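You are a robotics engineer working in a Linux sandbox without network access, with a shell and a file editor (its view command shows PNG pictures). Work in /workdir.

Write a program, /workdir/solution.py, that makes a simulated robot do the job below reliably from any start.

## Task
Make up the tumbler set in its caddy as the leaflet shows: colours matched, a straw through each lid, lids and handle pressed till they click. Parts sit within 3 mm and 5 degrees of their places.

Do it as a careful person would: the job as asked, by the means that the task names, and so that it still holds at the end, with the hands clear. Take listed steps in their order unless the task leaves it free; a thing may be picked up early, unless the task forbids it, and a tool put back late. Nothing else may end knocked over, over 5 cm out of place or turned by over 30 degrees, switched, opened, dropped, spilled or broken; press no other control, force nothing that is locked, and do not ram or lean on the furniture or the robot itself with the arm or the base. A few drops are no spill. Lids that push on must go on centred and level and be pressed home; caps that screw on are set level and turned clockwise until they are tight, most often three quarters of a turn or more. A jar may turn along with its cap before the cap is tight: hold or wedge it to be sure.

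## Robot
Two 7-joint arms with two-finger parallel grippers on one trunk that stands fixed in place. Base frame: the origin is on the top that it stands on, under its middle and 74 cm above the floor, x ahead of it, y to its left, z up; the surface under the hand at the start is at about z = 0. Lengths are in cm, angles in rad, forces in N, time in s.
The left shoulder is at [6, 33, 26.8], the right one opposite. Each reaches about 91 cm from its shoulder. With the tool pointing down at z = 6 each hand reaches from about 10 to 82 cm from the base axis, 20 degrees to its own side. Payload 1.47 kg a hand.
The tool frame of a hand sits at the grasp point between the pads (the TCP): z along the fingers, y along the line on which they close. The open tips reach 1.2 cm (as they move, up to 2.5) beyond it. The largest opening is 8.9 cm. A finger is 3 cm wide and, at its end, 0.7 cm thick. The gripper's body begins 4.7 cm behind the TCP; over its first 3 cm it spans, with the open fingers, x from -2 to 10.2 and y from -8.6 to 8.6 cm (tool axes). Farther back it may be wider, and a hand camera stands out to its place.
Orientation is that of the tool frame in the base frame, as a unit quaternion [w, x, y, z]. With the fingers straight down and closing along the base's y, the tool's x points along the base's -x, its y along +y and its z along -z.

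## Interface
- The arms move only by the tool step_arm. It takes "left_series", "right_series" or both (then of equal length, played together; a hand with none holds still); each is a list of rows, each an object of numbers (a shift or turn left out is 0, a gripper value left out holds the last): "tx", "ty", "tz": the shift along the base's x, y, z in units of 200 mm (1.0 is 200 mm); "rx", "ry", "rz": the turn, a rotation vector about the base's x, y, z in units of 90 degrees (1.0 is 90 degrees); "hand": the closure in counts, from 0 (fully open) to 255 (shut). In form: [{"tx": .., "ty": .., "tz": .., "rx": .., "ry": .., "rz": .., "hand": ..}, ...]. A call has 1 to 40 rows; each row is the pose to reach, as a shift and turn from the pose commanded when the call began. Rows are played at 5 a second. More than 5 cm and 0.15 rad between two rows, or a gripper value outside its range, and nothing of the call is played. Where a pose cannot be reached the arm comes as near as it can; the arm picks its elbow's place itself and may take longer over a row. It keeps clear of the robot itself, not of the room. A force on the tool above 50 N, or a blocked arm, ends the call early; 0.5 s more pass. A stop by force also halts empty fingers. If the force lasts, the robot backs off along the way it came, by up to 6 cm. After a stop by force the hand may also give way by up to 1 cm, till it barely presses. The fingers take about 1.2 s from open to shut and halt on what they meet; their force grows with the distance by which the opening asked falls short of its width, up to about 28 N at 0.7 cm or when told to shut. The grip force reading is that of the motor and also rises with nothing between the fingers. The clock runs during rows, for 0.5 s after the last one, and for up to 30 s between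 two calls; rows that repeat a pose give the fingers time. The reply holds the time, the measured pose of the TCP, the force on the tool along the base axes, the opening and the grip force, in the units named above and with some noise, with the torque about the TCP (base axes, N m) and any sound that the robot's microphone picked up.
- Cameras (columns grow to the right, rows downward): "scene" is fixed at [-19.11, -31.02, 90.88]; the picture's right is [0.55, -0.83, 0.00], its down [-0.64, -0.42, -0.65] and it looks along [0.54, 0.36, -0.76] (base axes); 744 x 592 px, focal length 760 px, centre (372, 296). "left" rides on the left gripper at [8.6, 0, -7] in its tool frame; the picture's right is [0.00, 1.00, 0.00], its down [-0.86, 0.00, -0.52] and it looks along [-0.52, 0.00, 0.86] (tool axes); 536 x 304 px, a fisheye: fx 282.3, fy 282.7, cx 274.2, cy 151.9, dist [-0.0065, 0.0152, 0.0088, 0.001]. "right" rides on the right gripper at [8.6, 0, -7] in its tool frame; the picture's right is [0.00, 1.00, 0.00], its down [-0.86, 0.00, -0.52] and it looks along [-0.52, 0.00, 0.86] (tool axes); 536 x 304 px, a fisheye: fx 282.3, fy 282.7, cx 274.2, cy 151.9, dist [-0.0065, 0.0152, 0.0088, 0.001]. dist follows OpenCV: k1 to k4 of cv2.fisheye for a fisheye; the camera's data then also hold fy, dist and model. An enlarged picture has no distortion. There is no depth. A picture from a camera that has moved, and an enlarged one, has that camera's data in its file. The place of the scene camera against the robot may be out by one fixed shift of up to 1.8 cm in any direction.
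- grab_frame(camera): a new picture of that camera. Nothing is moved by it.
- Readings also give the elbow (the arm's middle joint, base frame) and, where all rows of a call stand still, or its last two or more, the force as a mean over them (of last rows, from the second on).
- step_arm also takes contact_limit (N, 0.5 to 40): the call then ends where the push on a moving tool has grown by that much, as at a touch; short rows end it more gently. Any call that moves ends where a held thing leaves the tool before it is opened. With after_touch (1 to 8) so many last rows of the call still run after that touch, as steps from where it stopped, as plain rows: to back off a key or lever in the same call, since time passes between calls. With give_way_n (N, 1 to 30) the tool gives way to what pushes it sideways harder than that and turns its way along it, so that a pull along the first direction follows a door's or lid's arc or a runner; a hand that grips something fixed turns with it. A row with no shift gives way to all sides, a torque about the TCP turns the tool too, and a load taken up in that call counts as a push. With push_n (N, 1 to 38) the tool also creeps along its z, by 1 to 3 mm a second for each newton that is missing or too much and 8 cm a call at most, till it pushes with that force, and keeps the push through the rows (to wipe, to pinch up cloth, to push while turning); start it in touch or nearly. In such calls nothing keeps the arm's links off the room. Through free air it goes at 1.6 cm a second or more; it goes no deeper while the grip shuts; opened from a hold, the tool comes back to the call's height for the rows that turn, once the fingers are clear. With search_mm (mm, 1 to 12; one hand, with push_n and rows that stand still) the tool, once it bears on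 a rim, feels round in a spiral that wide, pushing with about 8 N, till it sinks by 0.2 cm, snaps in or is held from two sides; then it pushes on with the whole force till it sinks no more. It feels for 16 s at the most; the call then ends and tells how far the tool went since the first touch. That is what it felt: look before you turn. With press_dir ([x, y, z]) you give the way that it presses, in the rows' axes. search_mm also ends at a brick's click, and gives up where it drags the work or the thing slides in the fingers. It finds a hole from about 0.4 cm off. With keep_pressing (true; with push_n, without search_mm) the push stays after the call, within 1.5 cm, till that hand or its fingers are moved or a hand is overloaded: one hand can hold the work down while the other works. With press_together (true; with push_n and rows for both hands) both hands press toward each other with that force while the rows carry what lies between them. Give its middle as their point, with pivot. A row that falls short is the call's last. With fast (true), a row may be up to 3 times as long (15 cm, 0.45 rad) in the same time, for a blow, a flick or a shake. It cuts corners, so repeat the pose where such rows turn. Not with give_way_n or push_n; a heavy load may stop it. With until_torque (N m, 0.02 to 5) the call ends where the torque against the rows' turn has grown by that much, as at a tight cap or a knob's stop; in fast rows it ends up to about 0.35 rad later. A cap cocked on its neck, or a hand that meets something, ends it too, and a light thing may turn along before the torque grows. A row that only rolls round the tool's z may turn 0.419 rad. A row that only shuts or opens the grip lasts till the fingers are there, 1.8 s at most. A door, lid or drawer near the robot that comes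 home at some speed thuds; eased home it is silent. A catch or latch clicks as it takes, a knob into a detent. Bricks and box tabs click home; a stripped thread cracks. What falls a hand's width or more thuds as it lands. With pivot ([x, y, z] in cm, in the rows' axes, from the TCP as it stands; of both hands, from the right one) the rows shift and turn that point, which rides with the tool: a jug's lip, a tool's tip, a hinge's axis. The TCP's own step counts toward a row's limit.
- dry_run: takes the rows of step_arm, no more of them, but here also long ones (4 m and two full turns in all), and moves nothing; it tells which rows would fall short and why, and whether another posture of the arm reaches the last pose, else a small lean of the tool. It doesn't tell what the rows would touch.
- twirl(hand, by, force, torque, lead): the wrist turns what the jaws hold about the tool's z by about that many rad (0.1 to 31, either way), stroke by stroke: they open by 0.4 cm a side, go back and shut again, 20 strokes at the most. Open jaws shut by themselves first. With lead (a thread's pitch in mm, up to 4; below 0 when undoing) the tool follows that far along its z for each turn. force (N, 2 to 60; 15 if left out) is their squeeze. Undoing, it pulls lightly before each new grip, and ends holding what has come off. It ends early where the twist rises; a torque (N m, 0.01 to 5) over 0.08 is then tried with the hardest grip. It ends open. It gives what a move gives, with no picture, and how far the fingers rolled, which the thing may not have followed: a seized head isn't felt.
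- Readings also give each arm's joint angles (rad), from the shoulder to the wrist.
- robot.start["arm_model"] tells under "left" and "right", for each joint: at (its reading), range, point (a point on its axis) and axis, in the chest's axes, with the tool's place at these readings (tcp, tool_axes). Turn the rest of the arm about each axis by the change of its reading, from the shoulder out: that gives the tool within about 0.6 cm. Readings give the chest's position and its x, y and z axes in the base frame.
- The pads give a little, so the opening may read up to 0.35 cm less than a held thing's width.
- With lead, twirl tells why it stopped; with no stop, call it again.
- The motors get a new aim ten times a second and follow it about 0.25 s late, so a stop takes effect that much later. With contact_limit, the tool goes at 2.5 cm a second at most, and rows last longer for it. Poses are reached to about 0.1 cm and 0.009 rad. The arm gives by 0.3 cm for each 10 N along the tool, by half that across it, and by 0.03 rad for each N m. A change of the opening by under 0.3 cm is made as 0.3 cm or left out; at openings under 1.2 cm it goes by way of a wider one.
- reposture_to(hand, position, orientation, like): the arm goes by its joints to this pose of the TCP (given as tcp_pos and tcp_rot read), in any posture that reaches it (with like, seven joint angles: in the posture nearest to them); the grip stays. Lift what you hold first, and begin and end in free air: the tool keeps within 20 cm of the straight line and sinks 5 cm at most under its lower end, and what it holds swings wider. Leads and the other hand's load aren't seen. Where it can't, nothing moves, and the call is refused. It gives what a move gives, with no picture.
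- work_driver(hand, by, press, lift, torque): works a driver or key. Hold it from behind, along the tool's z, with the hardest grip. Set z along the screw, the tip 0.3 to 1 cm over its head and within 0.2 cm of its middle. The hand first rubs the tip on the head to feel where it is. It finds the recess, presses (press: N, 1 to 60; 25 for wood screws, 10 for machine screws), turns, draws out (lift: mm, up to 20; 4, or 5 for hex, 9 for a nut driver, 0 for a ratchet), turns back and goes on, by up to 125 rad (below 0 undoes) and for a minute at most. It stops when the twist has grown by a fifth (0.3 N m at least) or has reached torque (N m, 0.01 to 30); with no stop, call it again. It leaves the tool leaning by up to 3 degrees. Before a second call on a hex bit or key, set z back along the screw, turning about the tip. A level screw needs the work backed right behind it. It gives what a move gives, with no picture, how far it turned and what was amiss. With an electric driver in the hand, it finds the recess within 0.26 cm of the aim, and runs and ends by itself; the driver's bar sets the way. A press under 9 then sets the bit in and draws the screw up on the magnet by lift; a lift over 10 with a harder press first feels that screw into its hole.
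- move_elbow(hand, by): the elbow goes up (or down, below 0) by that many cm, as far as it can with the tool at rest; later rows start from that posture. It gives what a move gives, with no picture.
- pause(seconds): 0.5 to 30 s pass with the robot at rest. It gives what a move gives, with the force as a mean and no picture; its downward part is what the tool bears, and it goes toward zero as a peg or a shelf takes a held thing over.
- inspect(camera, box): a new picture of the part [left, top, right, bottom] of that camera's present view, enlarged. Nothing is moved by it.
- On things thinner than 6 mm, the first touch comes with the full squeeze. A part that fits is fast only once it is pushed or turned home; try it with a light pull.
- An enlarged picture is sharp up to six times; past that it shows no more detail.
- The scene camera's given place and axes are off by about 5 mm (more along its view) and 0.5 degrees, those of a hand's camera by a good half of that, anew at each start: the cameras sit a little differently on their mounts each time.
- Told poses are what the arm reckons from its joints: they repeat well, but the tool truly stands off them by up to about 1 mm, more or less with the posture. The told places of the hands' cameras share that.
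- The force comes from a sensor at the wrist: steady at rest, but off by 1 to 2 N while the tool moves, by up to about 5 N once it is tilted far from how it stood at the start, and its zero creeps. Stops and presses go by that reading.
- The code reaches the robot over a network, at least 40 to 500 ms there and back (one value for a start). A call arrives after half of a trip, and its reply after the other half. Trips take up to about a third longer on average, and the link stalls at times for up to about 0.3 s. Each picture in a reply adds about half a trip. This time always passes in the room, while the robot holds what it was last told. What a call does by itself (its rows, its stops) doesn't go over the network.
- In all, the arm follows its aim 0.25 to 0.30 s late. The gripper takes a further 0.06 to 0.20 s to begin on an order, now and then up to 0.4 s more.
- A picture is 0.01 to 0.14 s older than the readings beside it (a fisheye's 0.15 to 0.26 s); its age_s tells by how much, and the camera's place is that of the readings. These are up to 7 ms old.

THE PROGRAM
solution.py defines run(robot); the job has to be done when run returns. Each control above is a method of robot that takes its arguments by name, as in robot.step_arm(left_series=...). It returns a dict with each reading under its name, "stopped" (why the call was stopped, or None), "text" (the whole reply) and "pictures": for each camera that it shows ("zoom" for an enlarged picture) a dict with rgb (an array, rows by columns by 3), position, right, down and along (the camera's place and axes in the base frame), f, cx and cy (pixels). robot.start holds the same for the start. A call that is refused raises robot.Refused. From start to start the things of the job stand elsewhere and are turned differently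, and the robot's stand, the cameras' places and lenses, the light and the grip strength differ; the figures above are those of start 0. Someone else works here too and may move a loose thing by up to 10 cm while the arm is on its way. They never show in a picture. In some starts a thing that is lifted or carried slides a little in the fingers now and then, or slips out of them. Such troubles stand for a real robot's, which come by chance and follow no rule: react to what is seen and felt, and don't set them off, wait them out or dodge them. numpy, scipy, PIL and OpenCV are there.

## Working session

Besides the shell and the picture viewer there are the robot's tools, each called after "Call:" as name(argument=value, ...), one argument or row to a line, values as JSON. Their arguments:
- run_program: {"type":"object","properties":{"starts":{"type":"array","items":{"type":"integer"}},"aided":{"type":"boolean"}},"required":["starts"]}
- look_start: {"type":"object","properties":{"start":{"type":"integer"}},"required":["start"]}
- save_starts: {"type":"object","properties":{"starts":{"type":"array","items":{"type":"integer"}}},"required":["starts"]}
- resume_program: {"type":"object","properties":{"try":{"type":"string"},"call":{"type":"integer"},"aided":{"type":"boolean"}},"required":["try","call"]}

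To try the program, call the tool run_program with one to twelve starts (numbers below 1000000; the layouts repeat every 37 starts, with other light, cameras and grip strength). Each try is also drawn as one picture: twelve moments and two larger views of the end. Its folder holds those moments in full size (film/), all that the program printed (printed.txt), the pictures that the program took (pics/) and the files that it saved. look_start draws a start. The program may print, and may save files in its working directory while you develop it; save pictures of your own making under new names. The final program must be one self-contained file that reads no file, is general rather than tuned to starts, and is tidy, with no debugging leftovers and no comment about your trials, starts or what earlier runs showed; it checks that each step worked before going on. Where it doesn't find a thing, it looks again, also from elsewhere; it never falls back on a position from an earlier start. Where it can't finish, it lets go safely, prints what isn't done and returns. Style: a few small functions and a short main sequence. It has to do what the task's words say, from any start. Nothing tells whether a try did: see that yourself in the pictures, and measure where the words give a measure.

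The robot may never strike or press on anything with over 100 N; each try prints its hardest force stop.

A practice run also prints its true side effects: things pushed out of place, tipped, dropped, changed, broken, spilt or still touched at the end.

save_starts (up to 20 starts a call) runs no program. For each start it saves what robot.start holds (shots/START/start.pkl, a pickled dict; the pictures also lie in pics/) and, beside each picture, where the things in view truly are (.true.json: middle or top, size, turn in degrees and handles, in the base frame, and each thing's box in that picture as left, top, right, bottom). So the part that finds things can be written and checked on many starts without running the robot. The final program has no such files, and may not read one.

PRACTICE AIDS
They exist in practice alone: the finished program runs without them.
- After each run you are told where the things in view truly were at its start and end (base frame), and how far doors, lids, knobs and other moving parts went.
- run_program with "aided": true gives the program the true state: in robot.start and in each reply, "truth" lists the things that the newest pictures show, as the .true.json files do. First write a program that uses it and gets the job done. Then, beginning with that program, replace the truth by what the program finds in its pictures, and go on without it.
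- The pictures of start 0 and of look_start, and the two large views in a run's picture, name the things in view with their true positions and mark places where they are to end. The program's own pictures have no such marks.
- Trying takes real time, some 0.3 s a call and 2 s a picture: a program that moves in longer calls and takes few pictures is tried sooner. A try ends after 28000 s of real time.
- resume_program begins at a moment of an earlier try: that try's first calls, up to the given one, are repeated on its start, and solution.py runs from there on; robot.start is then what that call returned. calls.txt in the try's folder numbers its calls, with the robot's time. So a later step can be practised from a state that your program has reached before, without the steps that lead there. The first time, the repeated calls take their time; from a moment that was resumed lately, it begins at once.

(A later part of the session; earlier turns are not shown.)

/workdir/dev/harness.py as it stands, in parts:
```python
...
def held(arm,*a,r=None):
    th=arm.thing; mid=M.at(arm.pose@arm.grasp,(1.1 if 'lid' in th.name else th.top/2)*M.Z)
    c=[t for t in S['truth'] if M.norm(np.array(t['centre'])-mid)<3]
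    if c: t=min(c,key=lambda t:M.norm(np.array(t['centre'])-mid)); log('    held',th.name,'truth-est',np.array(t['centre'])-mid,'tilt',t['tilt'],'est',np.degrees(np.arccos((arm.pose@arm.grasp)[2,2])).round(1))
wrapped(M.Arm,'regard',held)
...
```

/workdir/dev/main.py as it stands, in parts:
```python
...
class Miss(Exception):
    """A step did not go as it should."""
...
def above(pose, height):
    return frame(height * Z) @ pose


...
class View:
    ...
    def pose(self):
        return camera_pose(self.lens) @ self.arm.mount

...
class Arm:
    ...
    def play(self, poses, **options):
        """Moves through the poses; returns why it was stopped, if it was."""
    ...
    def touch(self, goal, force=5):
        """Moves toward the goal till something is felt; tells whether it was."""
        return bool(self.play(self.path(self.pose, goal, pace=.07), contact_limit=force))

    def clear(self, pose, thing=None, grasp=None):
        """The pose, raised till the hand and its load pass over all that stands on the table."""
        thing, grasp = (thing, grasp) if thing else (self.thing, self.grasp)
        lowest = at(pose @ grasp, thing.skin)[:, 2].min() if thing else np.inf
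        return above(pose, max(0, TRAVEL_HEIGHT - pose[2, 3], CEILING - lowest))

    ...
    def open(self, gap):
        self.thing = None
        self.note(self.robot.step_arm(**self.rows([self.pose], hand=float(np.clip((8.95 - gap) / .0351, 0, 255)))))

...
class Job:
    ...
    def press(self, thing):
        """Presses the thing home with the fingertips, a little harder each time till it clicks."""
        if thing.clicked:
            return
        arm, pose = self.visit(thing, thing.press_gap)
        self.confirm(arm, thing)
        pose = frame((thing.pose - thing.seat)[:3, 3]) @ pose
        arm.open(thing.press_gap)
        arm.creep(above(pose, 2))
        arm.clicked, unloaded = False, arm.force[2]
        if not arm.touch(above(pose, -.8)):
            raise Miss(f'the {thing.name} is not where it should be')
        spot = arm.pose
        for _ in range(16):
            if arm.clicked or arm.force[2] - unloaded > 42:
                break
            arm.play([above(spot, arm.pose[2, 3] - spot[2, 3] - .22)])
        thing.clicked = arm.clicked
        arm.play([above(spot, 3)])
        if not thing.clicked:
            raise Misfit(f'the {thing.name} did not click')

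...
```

```bash
cd /workdir && for s in 0 1 2; do sed -n '/pick handle/,$p' runs/013_start$s/log.txt; done
```

```text
  56   106 pick handle
  64   136   fit#5 pick q0.84 d[-0.3  -0.2  -0.11] t[-0.5  0.3  3.3] -> [ 40.12 -33.66   0.64]
  66   142     seize right None [ 39.15 -21.55   3.02] roll 74 tilt [-0.07  0.41 -0.  ] gap 1.59 F [0.  0.  0.5]
  68   146 hand_over right
  74   155   fit#6 hand_over q0.69 d[-0.1   0.18  0.04] t[0.5 1.  4.8] -> [ 32.92 -11.14  29.22]
  76   161     seize left None [32.93  4.33 44.58] roll 46 tilt [-45.39  -0.27  -0.  ] gap 1.2 F [0.3 0.6 0. ]
  80   171 place left
  83   176   fit#7 locate_caddy q0.86 d[ 0.01 -0.02  0.  ] t[ 0.  0. -0.] -> [18.99 14.22  0.  ]
  84   176   fit#8 place q0.94 d[ 0.02 -0.01  0.  ] t[ 0.  0. -0.] -> [19.01 14.22  0.  ]
  85   176   fit#9 regard q0.75 d[-0.03  0.01 -0.08] t[ 0.  -0.1 -0. ] -> [18.91 15.7  41.88]
  85   176     held handle truth-est [-0.03 -0.18 -0.03] tilt 0 est nan
  89   191     touch left True [18.96 14.25 22.46] roll -29 tilt [-0.09 -0.24 -0.  ] gap 1.2 F [0.  0.2 0.7]
  92   194   fit#10 confirm q0.67 d[0.01 0.08 0.  ] t[ 0.  0. -0.] -> [19.01 14.29  0.6 ]
  92   194 press handle
  96   198   fit#11 confirm q0.52 d[ 0.04 -0.03  0.  ] t[ 0.  0. -0.] -> [19.06 14.19  0.6 ]
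  99   206     touch left True [19.06 14.16 26.25] roll 61 tilt [-0.12 -0.11  0.  ] gap 0.0 F [0.1 0.6 0.9]
 106   212 heard: snap
 106   212     click at [19.06 14.1  26.09] F [-0.3  2.3 25.4]
Not done: pink tumbler, green tumbler, blue tumbler, pink lid, green lid, blue lid, pink straw, green straw, blue straw
  54   116 pick handle
  61   143   fit#5 pick q0.76 d[ 0.07 -0.14  0.13] t[ 0.   0.1 -1.3] -> [ 44.38 -23.57   0.48]
  63   150     seize right None [ 35.17 -26.14   4.57] roll 0 tilt [ 0.13  0.1  -0.  ] gap 1.57 F [-0.1  0.1  0. ]
  65   154 hand_over right
  72   170   fit#6 hand_over q0.52 d[-0.03  0.18 -0.06] t[ 0.2 -0.  -7.2] -> [32.91 -9.3  28.7 ]
  74   177     seize left None [33.06  3.44 46.42] roll -65 tilt [ 13.57 -33.48   0.  ] gap 1.19 F [-0.3 -0.6  0.4]
  77   185 place left
  80   188   fit#7 locate_caddy q0.88 d[ 0.04 -0.02  0.  ] t[ 0.  0. -0.] -> [34.53  8.03  0.  ]
  81   188   fit#8 place q1.00 d[-0.01  0.01  0.  ] t[0. 0. 0.] -> [34.52  8.04  0.  ]
  82   188   fit#9 regard q0.75 d[-0.02  0.    0.08] t[0.  0.2 0. ] -> [34.69  9.64 41.76]
  82   188     held handle truth-est [ 0.03 -0.04  0.11] tilt 0 est nan
  86   205     touch left True [34.55  7.89 22.56] roll -57 tilt [-0.1   0.24 -0.  ] gap 1.19 F [-0.3 -0.2  1.2]
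  89   208   fit#10 confirm q0.68 d[0.   0.08 0.  ] t[0. 0. 0.] -> [34.53  8.12  0.6 ]
  89   208 press handle
  93   214   fit#11 confirm q0.72 d[ 0.03 -0.05  0.  ] t[0. 0. 0.] -> [34.55  7.99  0.6 ]
  96   223     touch left True [34.67  7.96 26.23] roll 33 tilt [-0. -0. -0.] gap 0.0 F [ 0.1 -0.2  0.8]
 101   228 heard: snap
 101   228     click at [34.69  7.95 26.05] F [-1.2  0.6 15.6]
Not done: pink tumbler, green tumbler, blue tumbler, pink lid, green lid, blue lid, pink straw, green straw, blue straw
  56   104 pick handle
  64   133   fit#5 pick q0.59 d[-0.07 -0.08 -0.04] t[-0.   0.3  5.1] -> [ 42.69 -26.3    0.56]
  66   139     seize right None [ 39.86 -31.5    3.03] roll 60 tilt [-0.21 14.41  0.  ] gap 1.6 F [ 0.  -0.2  0.1]
  68   143 hand_over right
  75   157   fit#6 hand_over q0.79 d[ 0.14  0.11 -0.08] t[ 0.2 -0.1  2.7] -> [ 33.04 -10.39  32.62]
  77   163     seize left None [32.77  6.79 46.04] roll 44 tilt [-52.35  -0.94  -0.  ] gap 1.2 F [-0.3 -0.4  0.3]
  80   170 place left
  84   176   fit#7 locate_caddy q0.87 d[-0.02  0.02  0.  ] t[ 0.  0. -0.] -> [18.13  3.11  0.  ]
  85   176   fit#8 place q0.92 d[-0.01  0.01  0.  ] t[0. 0. 0.] -> [18.14  3.1   0.  ]
  86   176   fit#9 regard q0.87 d[-0.03  0.01  0.04] t[-0.  -0.1  0. ] -> [18.28  4.28 41.79]
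  86   176     held handle truth-est [-0.07 -0.05 -0.04] tilt 0 est 0.9
  90   191     touch left True [18.18  3.19 22.59] roll -25 tilt [-0. -0.  0.] gap 1.2 F [0.3 0.  0.8]
  93   194   fit#10 confirm q0.71 d[-0.1  -0.01  0.  ] t[0. 0. 0.] -> [18.24  3.1   0.6 ]
  93   194 press handle
  97   199   fit#11 confirm q0.70 d[-0.07  0.01  0.  ] t[0. 0. 0.] -> [18.21  3.08  0.6 ]
 100   207     touch left True [18.21  3.   26.26] roll 65 tilt [-0.    0.11  0.  ] gap 0.0 F [ 0.1 -0.1  0.4]
 107   213 heard: snap
 107   213     click at [18.21  2.96 26.07] F [-0.4  0.2 24.7]
Not done: pink tumbler, green tumbler, blue tumbler, pink lid, green lid, blue lid, pink straw, green straw, blue straw
```

```bash
cd /workdir && ls runs/013_start0/film runs/013_start0/pics | tail -30; tail -16 runs/013_start0/calls.txt
```

```text
042_zoom.json
042_zoom.png
045_zoom.json
045_zoom.png
050_zoom.json
050_zoom.png
053_zoom.json
053_zoom.png
060_zoom.json
060_zoom.png
063_zoom.json
063_zoom.png
067_zoom.json
067_zoom.png
070_zoom.json
070_zoom.png
081_zoom.json
081_zoom.png
093_zoom.json
093_zoom.png
104_zoom.json
104_zoom.png
105_zoom.json
105_zoom.png
106_zoom.json
106_zoom.png
114_zoom.json
114_zoom.png
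119_zoom.json
119_zoom.png
94 197.4 s step_arm
95 198.2 s step_arm
96 198.3 s inspect
97 199.7 s step_arm
98 203.4 s step_arm
99 206.0 s step_arm
100 206.8 s step_arm
101 207.7 s step_arm
102 208.6 s step_arm
103 209.4 s step_arm
104 210.3 s step_arm
105 211.1 s step_arm
106 212.0 s step_arm
107 212.9 s step_arm
108 213.9 s step_arm
109 218.5 s step_arm
```

View /workdir/runs/013_start0/film.png

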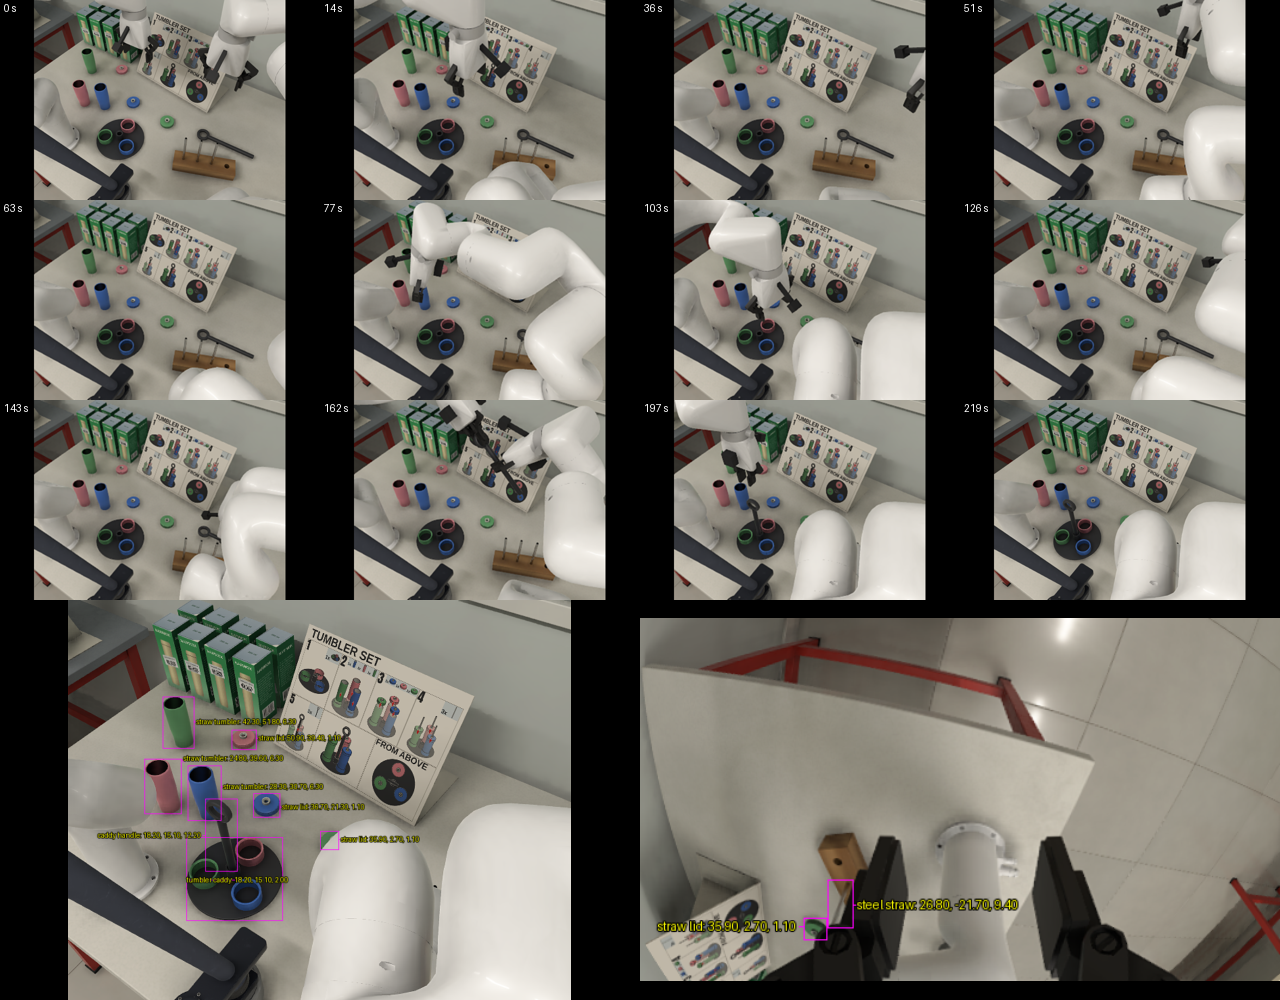

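```bash
cd /workdir && cat > solution.py <<'E'
def run(robot):
    def show(tag):
        r=robot.grab_frame(camera='scene')
        print(tag,r['left_tcp_pos'],r['left_force'],[(t['name'],t['centre'],t['tilt'],t['foot_top_z']) for t in r['truth'] if 'caddy' in t['name']])
    show('a')
    for dz in (-.15,-.15,.3,.5,.5,1,2):
        r=robot.step_arm(left_series=[dict(tz=dz/20)]); print(r['text'][:60].replace('\n',' | '), 'snap' in r['text']); show(dz)
E
```

```text
(no output)
```

Call:
resume_program(
  try="013_start0",
  call=105,
  aided=true,
)

```text
start 0: the program crashed; ended at 211 s after 1 calls; force stops 0; side effects: ts handle is still touched; picture: runs/014_start0/film.png
truly, at the start (base frame, cm): tumbler caddy middle [18.9, 14.2, 2.0], turned -85.0 degrees; straw tumbler middle [42.3, 51.8, 6.3], turned 105.0 degrees; steel straw middle [23.0, -12.5, 9.4], turned -67.0 degrees; straw tumbler middle [24.8, 39.6, 6.3], turned -164.0 degrees; steel straw middle [24.9, -17.1, 9.4], turned -67.0 degrees; straw tumbler middle [28.3, 30.7, 6.3], turned -179.0 degrees; steel straw middle [26.8, -21.7, 9.4], turned -67.0 degrees; straw lid middle [35.9, 2.7, 1.1], turned 173.0 degrees; straw lid middle [50.9, 39.4, 1.1], turned -123.0 degrees; straw lid middle [36.7, 21.3, 1.1], turned 57.0 degrees; caddy handle middle [39.2, -22.0, 0.8], turned -176.0 degrees; tumbler leaflet middle [61.4, 10.7, 13.3], turned -96.0 degrees; straw block middle [25.8, -19.4, 2.3], turned -67.0 degrees; tumbler box middle [60.9, 42.3, 9.5], turned -90.0 degrees
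truly, at the end (base frame, cm): tumbler caddy middle [19.0, 14.1, 2.0], turned -85.0 degrees; straw tumbler middle [42.3, 51.8, 6.3], turned 105.0 degrees; steel straw middle [23.0, -12.5, 9.4], turned -67.0 degrees; straw tumbler middle [24.8, 39.6, 6.3], turned -164.0 degrees; steel straw middle [24.9, -17.1, 9.4], turned -67.0 degrees; straw tumbler middle [28.3, 30.7, 6.3], turned -179.0 degrees; steel straw middle [26.8, -21.7, 9.4], turned -67.0 degrees; straw lid middle [35.9, 2.7, 1.1], turned 173.0 degrees; straw lid middle [50.9, 39.4, 1.1], turned -123.0 degrees; straw lid middle [36.7, 21.3, 1.1], turned 57.0 degrees; caddy handle middle [19.0, 14.1, 12.3], turned 96.0 degrees; straw block middle [25.8, -19.4, 2.3], turned -67.0 degrees
Traceback (most recent call last):
  File "solution.py", line 5, in run
    show('a')
    ~~~~^^^^^
  File "solution.py", line 4, in show
    print(tag,r['left_tcp_pos'],r['left_force'],[(t['name'],t['centre'],t['tilt'],t['foot_top_z']) for t in r['truth'] if 'caddy' in t['name']])
              ~^^^^^^^^^^^^^^^^
KeyError: 'left_tcp_pos'
```

```bash
cd /workdir && sed -i "s/r\['left_tcp_pos'\],r\['left_force'\],//; s/print(r\['text'\]\[:60\].*'snap'/print(r['left_tcp_pos'],r['left_force'],'snap'/" solution.py && cat solution.py
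```

```text
def run(robot):
    def show(tag):
        r=robot.grab_frame(camera='scene')
        print(tag,[(t['name'],t['centre'],t['tilt'],t['foot_top_z']) for t in r['truth'] if 'caddy' in t['name']])
    show('a')
    for dz in (-.15,-.15,.3,.5,.5,1,2):
        r=robot.step_arm(left_series=[dict(tz=dz/20)]); print(r['left_tcp_pos'],r['left_force'],'snap' in r['text']); show(dz)
```

Call:
resume_program(
  try="013_start0",
  call=105,
  aided=true,
)

```text
start 0: the program ran to its end; ended at 219 s after 15 calls; force stops 0; side effects: none; picture: runs/015_start0/film.png
truly, at the start (base frame, cm): tumbler caddy middle [18.9, 14.2, 2.0], turned -85.0 degrees; straw tumbler middle [42.3, 51.8, 6.3], turned 105.0 degrees; steel straw middle [23.0, -12.5, 9.4], turned -67.0 degrees; straw tumbler middle [24.8, 39.6, 6.3], turned -164.0 degrees; steel straw middle [24.9, -17.1, 9.4], turned -67.0 degrees; straw tumbler middle [28.3, 30.7, 6.3], turned -179.0 degrees; steel straw middle [26.8, -21.7, 9.4], turned -67.0 degrees; straw lid middle [35.9, 2.7, 1.1], turned 173.0 degrees; straw lid middle [50.9, 39.4, 1.1], turned -123.0 degrees; straw lid middle [36.7, 21.3, 1.1], turned 57.0 degrees; caddy handle middle [39.2, -22.0, 0.8], turned -176.0 degrees; tumbler leaflet middle [61.4, 10.7, 13.3], turned -96.0 degrees; straw block middle [25.8, -19.4, 2.3], turned -67.0 degrees; tumbler box middle [60.9, 42.3, 9.5], turned -90.0 degrees
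truly, at the end (base frame, cm): tumbler caddy middle [18.7, 14.6, 2.0], turned -85.0 degrees; straw tumbler middle [42.3, 51.8, 6.3], turned 105.0 degrees; steel straw middle [23.0, -12.5, 9.4], turned -67.0 degrees; straw tumbler middle [24.8, 39.6, 6.3], turned -164.0 degrees; steel straw middle [24.9, -17.1, 9.4], turned -67.0 degrees; straw tumbler middle [28.3, 30.7, 6.3], turned -179.0 degrees; steel straw middle [26.8, -21.7, 9.4], turned -67.0 degrees; straw lid middle [35.9, 2.7, 1.1], turned 173.0 degrees; straw lid middle [50.9, 39.4, 1.1], turned -123.0 degrees; straw lid middle [36.7, 21.3, 1.1], turned 57.0 degrees; caddy handle middle [18.7, 14.6, 12.2], turned 95.0 degrees; straw block middle [25.8, -19.4, 2.3], turned -67.0 degrees
a [('tumbler caddy', [19.0, 14.1, 2.0], 0, [0.0, 4.0]), ('caddy handle', [19.0, 14.1, 12.3], 0, [0.7, 23.8])]
[19.14, 14.1, 26.17] [0.1, 0.2, 24.8] False
-0.15 [('tumbler caddy', [19.0, 14.1, 2.0], 0, [0.0, 4.0]), ('caddy handle', [19.0, 14.1, 12.3], 0, [0.7, 23.8])]
[19.13, 14.14, 26.1] [-2.0, 0.8, 25.7] True
-0.15 [('tumbler caddy', [19.0, 14.1, 2.0], 0, [0.0, 4.0]), ('caddy handle', [19.0, 14.1, 12.2], 0, [0.6, 23.7])]
[19.1, 14.17, 26.1] [-0.2, -0.5, 21.3] False
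0.3 [('tumbler caddy', [19.0, 14.1, 2.0], 0, [0.0, 4.0]), ('caddy handle', [19.0, 14.1, 12.2], 0, [0.6, 23.7])]
[19.09, 14.18, 26.1] [1.3, -2.6, 12.0] False
0.5 [('tumbler caddy', [19.0, 14.1, 2.0], 0, [0.0, 4.0]), ('caddy handle', [19.0, 14.1, 12.2], 0, [0.6, 23.7])]
[18.96, 14.32, 26.11] [0.7, -1.0, 3.8] False
0.5 [('tumbler caddy', [18.9, 14.3, 2.0], 0, [0.0, 4.0]), ('caddy handle', [18.9, 14.3, 12.2], 0, [0.6, 23.7])]
[18.91, 14.4, 26.93] [0.1, 0.4, 0.2] False
1 [('tumbler caddy', [18.7, 14.6, 2.0], 0, [0.0, 4.0]), ('caddy handle', [18.7, 14.6, 12.2], 0, [0.6, 23.7])]
[18.93, 14.5, 28.91] [0.2, 0.4, 0.1] False
2 [('tumbler caddy', [18.7, 14.6, 2.0], 0, [0.0, 4.0]), ('caddy handle', [18.7, 14.6, 12.2], 0, [0.6, 23.7])]
```

```bash
cd /workdir && python - <<'E'
s=open('dev/main.py').read()
def rep(a,b):
    global s
    assert s.count(a)==1,(s.count(a),a)
    s=s.replace(a,b)
rep('''        arm.clicked, unloaded = False, arm.force[2]
        if not arm.touch(above(pose, -.8)):
            raise Miss(f'the {thing.name} is not where it should be')
        spot = arm.pose
        for _ in range(16):
            if arm.clicked or arm.force[2] - unloaded > 42:
                break
            arm.play([above(spot, arm.pose[2, 3] - spot[2, 3] - .22)])
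        thing.clicked = arm.clicked
        arm.play([above(spot, 3)])
        if not thing.clicked:
''','''        arm.clicked = False
        if not arm.touch(above(pose, -.8)):
            raise Miss(f'the {thing.name} is not where it should be')
        arm.bear_down()
        thing.clicked = arm.clicked
        if not thing.clicked:
''')
rep('''    def clear(self, pose, thing=None, grasp=None):''','''    def bear_down(self):
        """Presses down on one spot, harder and harder till something clicks, and eases off the way it came."""
        spot, unloaded, back = self.pose, self.force[2], np.eye(4)
        for _ in range(16):
            if self.clicked or self.force[2] - unloaded > 40:
                break
            goal = above(spot, self.pose[2, 3] - spot[2, 3] - .22)
            back = back @ self.pose @ inv(goal)
            self.play([goal])
        self.play([back @ self.pose] * 3 + [above(back @ self.pose, 2)])

    def clear(self, pose, thing=None, grasp=None):''')
open('dev/main.py','w').write(s)
h=open('dev/harness.py').read()
h=h.replace("np.arccos((arm.pose@arm.grasp)[2,2])","np.arccos(min(1,(arm.pose@arm.grasp)[2,2]))")
open('dev/harness.py','w').write(h)
E
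printf "import sys\nsys.path.insert(0,'/workdir/dev')\nfrom harness import run\n" > solution.py
```

```text
(no output)
```

Call:
run_program(
  starts=[0,1,2,3,4,5,6,7],
  aided=true,
)

```text
start 0: the program ran to its end; ended at 706 s after 357 calls; force stops 0; side effects: none; picture: runs/016_start0/film.png
truly, at the start (base frame, cm): tumbler caddy middle [18.9, 14.2, 2.0], turned -85.0 degrees; straw tumbler middle [42.3, 51.8, 6.3], turned 105.0 degrees; steel straw middle [23.0, -12.5, 9.4], turned -67.0 degrees; straw tumbler middle [24.8, 39.6, 6.3], turned -164.0 degrees; steel straw middle [24.9, -17.1, 9.4], turned -67.0 degrees; straw tumbler middle [28.3, 30.7, 6.3], turned -179.0 degrees; steel straw middle [26.8, -21.7, 9.4], turned -67.0 degrees; straw lid middle [35.9, 2.7, 1.1], turned 173.0 degrees; straw lid middle [50.9, 39.4, 1.1], turned -123.0 degrees; straw lid middle [36.7, 21.3, 1.1], turned 57.0 degrees; caddy handle middle [39.2, -22.0, 0.8], turned -176.0 degrees; tumbler leaflet middle [61.4, 10.7, 13.3], turned -96.0 degrees; straw block middle [25.8, -19.4, 2.3], turned -67.0 degrees; tumbler box middle [60.9, 42.3, 9.5], turned -90.0 degrees
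truly, at the end (base frame, cm): tumbler caddy middle [18.9, 14.4, 2.0], turned -84.0 degrees; straw tumbler middle [15.6, 19.1, 6.9], turned 125.0 degrees; steel straw middle [24.7, 15.1, 10.0], turned -71.0 degrees; straw tumbler middle [24.7, 15.0, 6.9], turned -175.0 degrees; steel straw middle [16.7, 9.0, 10.0], turned -48.0 degrees; straw tumbler middle [16.6, 9.1, 6.9], turned 97.0 degrees; steel straw middle [15.6, 19.0, 10.0], turned -166.0 degrees; straw lid middle [15.6, 19.1, 13.2], turned 162.0 degrees; straw lid middle [24.7, 15.0, 13.2], turned -146.0 degrees; straw lid middle [16.6, 9.1, 13.2], turned 2.0 degrees; caddy handle middle [18.9, 14.4, 12.2], turned 95.0 degrees
The set is made up.
real 610 s

start 1: the program ran to its end; ended at 836 s after 387 calls; force stops 0; side effects: none; picture: runs/016_start1/film.png
truly, at the start (base frame, cm): tumbler caddy middle [34.5, 8.1, 2.0], turned -99.0 degrees; straw tumbler middle [32.8, 27.7, 6.3], turned -180.0 degrees; steel straw middle [26.2, -11.6, 9.4], turned -85.0 degrees; straw tumbler middle [42.4, 48.9, 6.3], turned 159.0 degrees; steel straw middle [26.7, -16.6, 9.4], turned -85.0 degrees; straw tumbler middle [42.3, 28.5, 6.3], turned 102.0 degrees; steel straw middle [27.1, -21.6, 9.4], turned -85.0 degrees; straw lid middle [42.2, -9.3, 1.1], turned -10.0 degrees; straw lid middle [21.2, 36.5, 1.1], turned 26.0 degrees; straw lid middle [15.0, 18.5, 1.1], turned 83.0 degrees; caddy handle middle [33.8, -26.3, 4.3], turned 149.0 degrees; straw block middle [26.9, -19.1, 2.3], turned -85.0 degrees; tumbler leaflet middle [60.4, 10.8, 13.3], turned -85.0 degrees
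truly, at the end (base frame, cm): tumbler caddy middle [34.6, 8.0, 2.0], turned -99.0 degrees; straw tumbler middle [32.5, 13.3, 6.9], turned 156.0 degrees; steel straw middle [32.5, 13.4, 10.0], turned -64.0 degrees; straw tumbler middle [40.4, 7.1, 6.9], turned -179.0 degrees; steel straw middle [40.3, 7.1, 10.0], turned -128.0 degrees; straw tumbler middle [31.0, 3.4, 6.9], turned 124.0 degrees; steel straw middle [30.9, 3.5, 10.0], turned -59.0 degrees; straw lid middle [32.5, 13.3, 13.2], turned 41.0 degrees; straw lid middle [40.4, 7.1, 13.2], turned -43.0 degrees; straw lid middle [31.0, 3.4, 13.2], turned 105.0 degrees; caddy handle middle [34.6, 8.0, 12.2], turned 81.0 degrees
Trouble: the right hand did not get through: stopped in row 3 (right hand): the force on the tool changed by as much as was asked; the commanded pose now lies on the row's line, as far along as the tool got
The set is made up.
real 695 s

start 2: the program ran to its end; ended at 455 s after 506 calls; force stops 0; side effects: none; picture: runs/016_start2/film.png
truly, at the start (base frame, cm): tumbler caddy middle [18.0, 3.0, 2.0], turned 87.0 degrees; straw tumbler middle [25.4, 27.9, 6.3], turned 45.0 degrees; steel straw middle [34.5, -18.1, 9.4], turned -95.0 degrees; straw tumbler middle [35.2, 31.8, 6.3], turned 115.0 degrees; steel straw middle [34.0, -23.1, 9.4], turned -95.0 degrees; straw tumbler middle [10.5, 23.1, 6.3], turned 72.0 degrees; steel straw middle [33.6, -28.1, 9.4], turned -95.0 degrees; straw lid middle [24.0, -32.6, 1.1], turned 83.0 degrees; straw lid middle [21.2, 39.1, 1.1], turned -70.0 degrees; straw lid middle [45.7, 5.9, 1.1], turned 103.0 degrees; caddy handle middle [37.5, -36.4, 0.8], turned -27.0 degrees; straw block middle [33.8, -25.6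, 2.3], turned -95.0 degrees; tumbler leaflet middle [61.7, -11.4, 13.3], turned -89.0 degrees; tumbler box middle [60.9, 32.3, 9.5], turned -90.0 degrees
truly, at the end (base frame, cm): tumbler caddy middle [18.3, 3.1, 2.0], turned 87.0 degrees; straw tumbler middle [21.0, -2.1, 6.9], turned -3.0 degrees; steel straw middle [34.5, -18.1, 9.4], turned -95.0 degrees; straw tumbler middle [12.5, 3.3, 6.9], turned 113.0 degrees; steel straw middle [34.0, -23.1, 9.4], turned -95.0 degrees; straw tumbler middle [10.5, 23.1, 6.3], turned 72.0 degrees; steel straw middle [33.6, -28.1, 9.4], turned -95.0 degrees; straw lid middle [24.0, -32.6, 1.1], turned 83.0 degrees; straw lid middle [21.2, 39.1, 1.1], turned -70.0 degrees; straw lid middle [45.7, 5.9, 1.1], turned 103.0 degrees; caddy handle middle [37.5, -36.4, 0.8], turned -27.0 degrees
Trouble: the blue tumbler is out of reach
Trouble: the blue tumbler is out of reach
Trouble: the blue tumbler is out of reach
Trouble: the blue tumbler is out of reach
Not done: blue tumbler, pink lid, green lid, blue lid, pink straw, green straw, blue straw, handle
real 630 s

start 3: the program ran to its end; ended at 735 s after 344 calls; force stops 0; side effects: none; picture: runs/016_start3/film.png
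truly, at the start (base frame, cm): tumbler caddy middle [34.8, 2.7, 2.0], turned 79.0 degrees; straw tumbler middle [20.8, 18.9, 6.3], turned 43.0 degrees; steel straw middle [32.3, -33.0, 9.4], turned -119.0 degrees; straw tumbler middle [11.9, 7.6, 6.3], turned -174.0 degrees; steel straw middle [29.9, -37.4, 9.4], turned -119.0 degrees; straw tumbler middle [45.1, 22.2, 6.3], turned -54.0 degrees; steel straw middle [27.4, -41.7, 9.4], turned -119.0 degrees; straw lid middle [41.2, -22.7, 1.1], turned -24.0 degrees; straw lid middle [11.5, -5.0, 1.1], turned 135.0 degrees; straw lid middle [28.4, -17.3, 1.1], turned -170.0 degrees; caddy handle middle [21.2, -15.9, 0.8], turned 129.0 degrees; tumbler leaflet middle [62.7, -10.0, 13.3], turned -88.0 degrees; straw block middle [28.7, -39.5, 2.3], turned -119.0 degrees; tumbler box middle [60.9, 22.3, 9.5], turned -90.0 degrees
truly, at the end (base frame, cm): tumbler caddy middle [34.7, 2.7, 2.0], turned 80.0 degrees; straw tumbler middle [36.6, -2.8, 6.9], turned 32.0 degrees; steel straw middle [38.5, 6.9, 10.0], turned -114.0 degrees; straw tumbler middle [29.0, 3.7, 6.9], turned 171.0 degrees; steel straw middle [29.0, 3.7, 10.0], turned -128.0 degrees; straw tumbler middle [38.5, 7.0, 6.9], turned 56.0 degrees; steel straw middle [36.5, -2.9, 10.0], turned -23.0 degrees; straw lid middle [36.6, -2.8, 13.2], turned -9.0 degrees; straw lid middle [29.0, 3.7, 13.2], turned 140.0 degrees; straw lid middle [38.5, 7.0, 13.2], turned -149.0 degrees; caddy handle middle [34.7, 2.7, 12.2], turned 79.0 degrees
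The set is made up.
real 599 s

start 4: the program ran to its end; ended at 800 s after 386 calls; force stops 0; side effects: none; picture: runs/016_start4/film.png
truly, at the start (base frame, cm): tumbler caddy middle [34.8, -8.1, 2.0], turned -100.0 degrees; straw tumbler middle [31.1, 15.9, 6.3], turned -92.0 degrees; steel straw middle [25.9, -30.7, 9.4], turned -128.0 degrees; straw tumbler middle [49.8, 9.2, 6.3], turned -52.0 degrees; steel straw middle [22.9, -34.6, 9.4], turned -128.0 degrees; straw tumbler middle [21.9, 28.1, 6.3], turned -36.0 degrees; steel straw middle [19.8, -38.6, 9.4], turned -128.0 degrees; straw lid middle [16.5, -17.2, 1.1], turned -14.0 degrees; straw lid middle [42.1, 22.2, 1.1], turned -43.0 degrees; straw lid middle [17.0, 4.0, 1.1], turned -138.0 degrees; caddy handle middle [39.8, -33.6, 0.8], turned -20.0 degrees; straw block middle [21.4, -36.6, 2.3], turned -128.0 degrees; tumbler leaflet middle [61.6, -24.4, 13.3], turned -83.0 degrees
truly, at the end (base frame, cm): tumbler caddy middle [34.9, -8.3, 2.0], turned -101.0 degrees; straw tumbler middle [33.0, -2.9, 6.9], turned -117.0 degrees; steel straw middle [31.0, -12.9, 10.0], turned -128.0 degrees; straw tumbler middle [40.5, -9.4, 6.9], turned 58.0 degrees; steel straw middle [32.9, -3.0, 10.0], turned -98.0 degrees; straw tumbler middle [31.1, -12.8, 6.9], turned -166.0 degrees; steel straw middle [40.4, -9.5, 10.0], turned -126.0 degrees; straw lid middle [33.0, -2.9, 13.2], turned -10.0 degrees; straw lid middle [40.5, -9.4, 13.2], turned -35.0 degrees; straw lid middle [31.1, -12.8, 13.2], turned -164.0 degrees; caddy handle middle [34.9, -8.3, 12.2], turned 79.0 degrees
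Trouble: the fingers missed the pink lid
The set is made up.
real 657 s

start 5: the program ran to its end; ended at 787 s after 395 calls; force stops 0; side effects: none; picture: runs/016_start5/film.png
truly, at the start (base frame, cm): tumbler caddy middle [30.3, 11.0, 2.0], turned 76.0 degrees; straw tumbler middle [27.4, 39.9, 6.3], turned 115.0 degrees; steel straw middle [36.1, -11.4, 9.4], turned -96.0 degrees; straw tumbler middle [6.8, -17.4, 6.3], turned 173.0 degrees; steel straw middle [35.6, -16.3, 9.4], turned -96.0 degrees; straw tumbler middle [33.8, 31.4, 6.3], turned 164.0 degrees; steel straw middle [35.1, -21.3, 9.4], turned -96.0 degrees; straw lid middle [17.1, -42.5, 1.1], turned -89.0 degrees; straw lid middle [6.2, 17.9, 1.1], turned 171.0 degrees; straw lid middle [13.4, 7.2, 1.1], turned 167.0 degrees; caddy handle middle [22.9, -14.8, 0.8], turned -39.0 degrees; tumbler box middle [55.9, 27.3, 9.5], turned -90.0 degrees; straw block middle [35.3, -18.8, 2.3], turned -96.0 degrees; tumbler leaflet middle [56.7, -9.0, 13.3], turned -86.0 degrees; tumbler box middle [65.0, 27.3, 9.5], turned -93.0 degrees; tumbler box middle [55.9, 36.2, 9.5], turned -91.0 degrees
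truly, at the end (base frame, cm): tumbler caddy middle [30.7, 11.1, 2.0], turned 76.0 degrees; straw tumbler middle [32.3, 5.6, 6.9], turned 57.0 degrees; steel straw middle [34.7, 15.2, 10.0], turned -35.0 degrees; straw tumbler middle [25.0, 12.4, 6.9], turned 101.0 degrees; steel straw middle [32.3, 5.5, 10.0], turned -97.0 degrees; straw tumbler middle [34.7, 15.3, 6.9], turned 122.0 degrees; steel straw middle [25.0, 12.3, 10.0], turned -128.0 degrees; straw lid middle [32.3, 5.6, 13.2], turned 19.0 degrees; straw lid middle [25.0, 12.4, 13.2], turned -143.0 degrees; straw lid middle [34.7, 15.3, 13.2], turned 139.0 degrees; caddy handle middle [30.7, 11.1, 12.2], turned 77.0 degrees
Trouble: the fingers missed the green lid
Trouble: the handle did not go into its place
The set is made up.
real 638 s

start 6: the program ran to its end; ended at 23 s after 17 calls; force stops 0; side effects: none; picture: runs/016_start6/film.png
truly, at the start (base frame, cm): tumbler caddy middle [36.1, 17.7, 2.0], turned -119.0 degrees; straw tumbler middle [12.9, 25.0, 6.3], turned -107.0 degrees; steel straw middle [33.5, -3.0, 9.4], turned -90.0 degrees; straw tumbler middle [33.3, 51.1, 6.3], turned 121.0 degrees; steel straw middle [33.5, -8.0, 9.4], turned -90.0 degrees; straw tumbler middle [35.2, 60.2, 6.3], turned 50.0 degrees; steel straw middle [33.5, -13.0, 9.4], turned -90.0 degrees; straw lid middle [18.9, -5.1, 1.1], turned -161.0 degrees; straw lid middle [16.5, 11.4, 1.1], turned 145.0 degrees; straw lid middle [16.2, 38.3, 1.1], turned -163.0 degrees; caddy handle middle [43.3, -17.7, 0.8], turned -16.0 degrees; tumbler leaflet middle [63.1, 9.1, 13.3], turned -88.0 degrees; straw block middle [33.5, -10.5, 2.3], turned -90.0 degrees; tumbler box middle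 [60.9, 47.3, 9.5], turned -90.0 degrees; tumbler box middle [70.0, 47.3, 9.5], turned -93.0 degrees
truly, at the end (base frame, cm): tumbler caddy middle [36.1, 17.7, 2.0], turned -119.0 degrees; straw tumbler middle [12.9, 25.0, 6.3], turned -107.0 degrees; steel straw middle [33.5, -3.0, 9.4], turned -90.0 degrees; straw tumbler middle [33.3, 51.1, 6.3], turned 121.0 degrees; steel straw middle [33.5, -8.0, 9.4], turned -90.0 degrees; straw tumbler middle [35.2, 60.2, 6.3], turned 50.0 degrees; steel straw middle [33.5, -13.0, 9.4], turned -90.0 degrees; straw lid middle [18.9, -5.1, 1.1], turned -161.0 degrees; straw lid middle [16.5, 11.4, 1.1], turned 145.0 degrees; straw lid middle [16.2, 38.3, 1.1], turned -163.0 degrees; caddy handle middle [43.3, -17.7, 0.8], turned -16.0 degrees
Trouble: the right hand did not get through: out of reach
Trouble: the right hand did not get through: out of reach
Trouble: the right hand did not get through: out of reach
Trouble: the right hand did not get through: out of reach
Not done: pink tumbler, green tumbler, blue tumbler, pink lid, green lid, blue lid, pink straw, green straw, blue straw, handle
real 11 s

start 7: the program ran to its end; ended at 650 s after 340 calls; force stops 0; side effects: none; picture: runs/016_start7/film.png
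truly, at the start (base frame, cm): tumbler caddy middle [37.7, 3.7, 2.0], turned -89.0 degrees; straw tumbler middle [36.8, 44.7, 6.3], turned -91.0 degrees; steel straw middle [42.9, -15.2, 9.4], turned -100.0 degrees; straw tumbler middle [21.3, 39.2, 6.3], turned 68.0 degrees; steel straw middle [42.0, -20.1, 9.4], turned -100.0 degrees; straw tumbler middle [38.6, 21.2, 6.3], turned 5.0 degrees; steel straw middle [41.2, -25.0, 9.4], turned -100.0 degrees; straw lid middle [25.3, -19.2, 1.1], turned 138.0 degrees; straw lid middle [49.5, 31.0, 1.1], turned 146.0 degrees; straw lid middle [20.4, 9.5, 1.1], turned 152.0 degrees; caddy handle middle [16.4, -6.9, 0.8], turned -132.0 degrees; straw block middle [41.6, -22.6, 2.3], turned -100.0 degrees; tumbler leaflet middle [61.5, -3.6, 13.3], turned -97.0 degrees; tumbler box middle [60.9, 37.3, 9.5], turned -90.0 degrees
truly, at the end (base frame, cm): tumbler caddy middle [38.1, 3.6, 2.0], turned -89.0 degrees; straw tumbler middle [35.1, 8.6, 6.9], turned -148.0 degrees; steel straw middle [43.8, 3.7, 10.0], turned -86.0 degrees; straw tumbler middle [43.9, 3.6, 6.9], turned -20.0 degrees; steel straw middle [35.2, -1.5, 10.0], turned -97.0 degrees; straw tumbler middle [35.3, -1.5, 6.9], turned -12.0 degrees; steel straw middle [35.0, 8.6, 10.0], turned -67.0 degrees; straw lid middle [35.1, 8.6, 13.2], turned 169.0 degrees; straw lid middle [43.9, 3.6, 13.2], turned -169.0 degrees; straw lid middle [35.3, -1.5, 13.2], turned -175.0 degrees; caddy handle middle [38.1, 3.6, 12.2], turned 91.0 degrees
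The set is made up.
real 534 s
```

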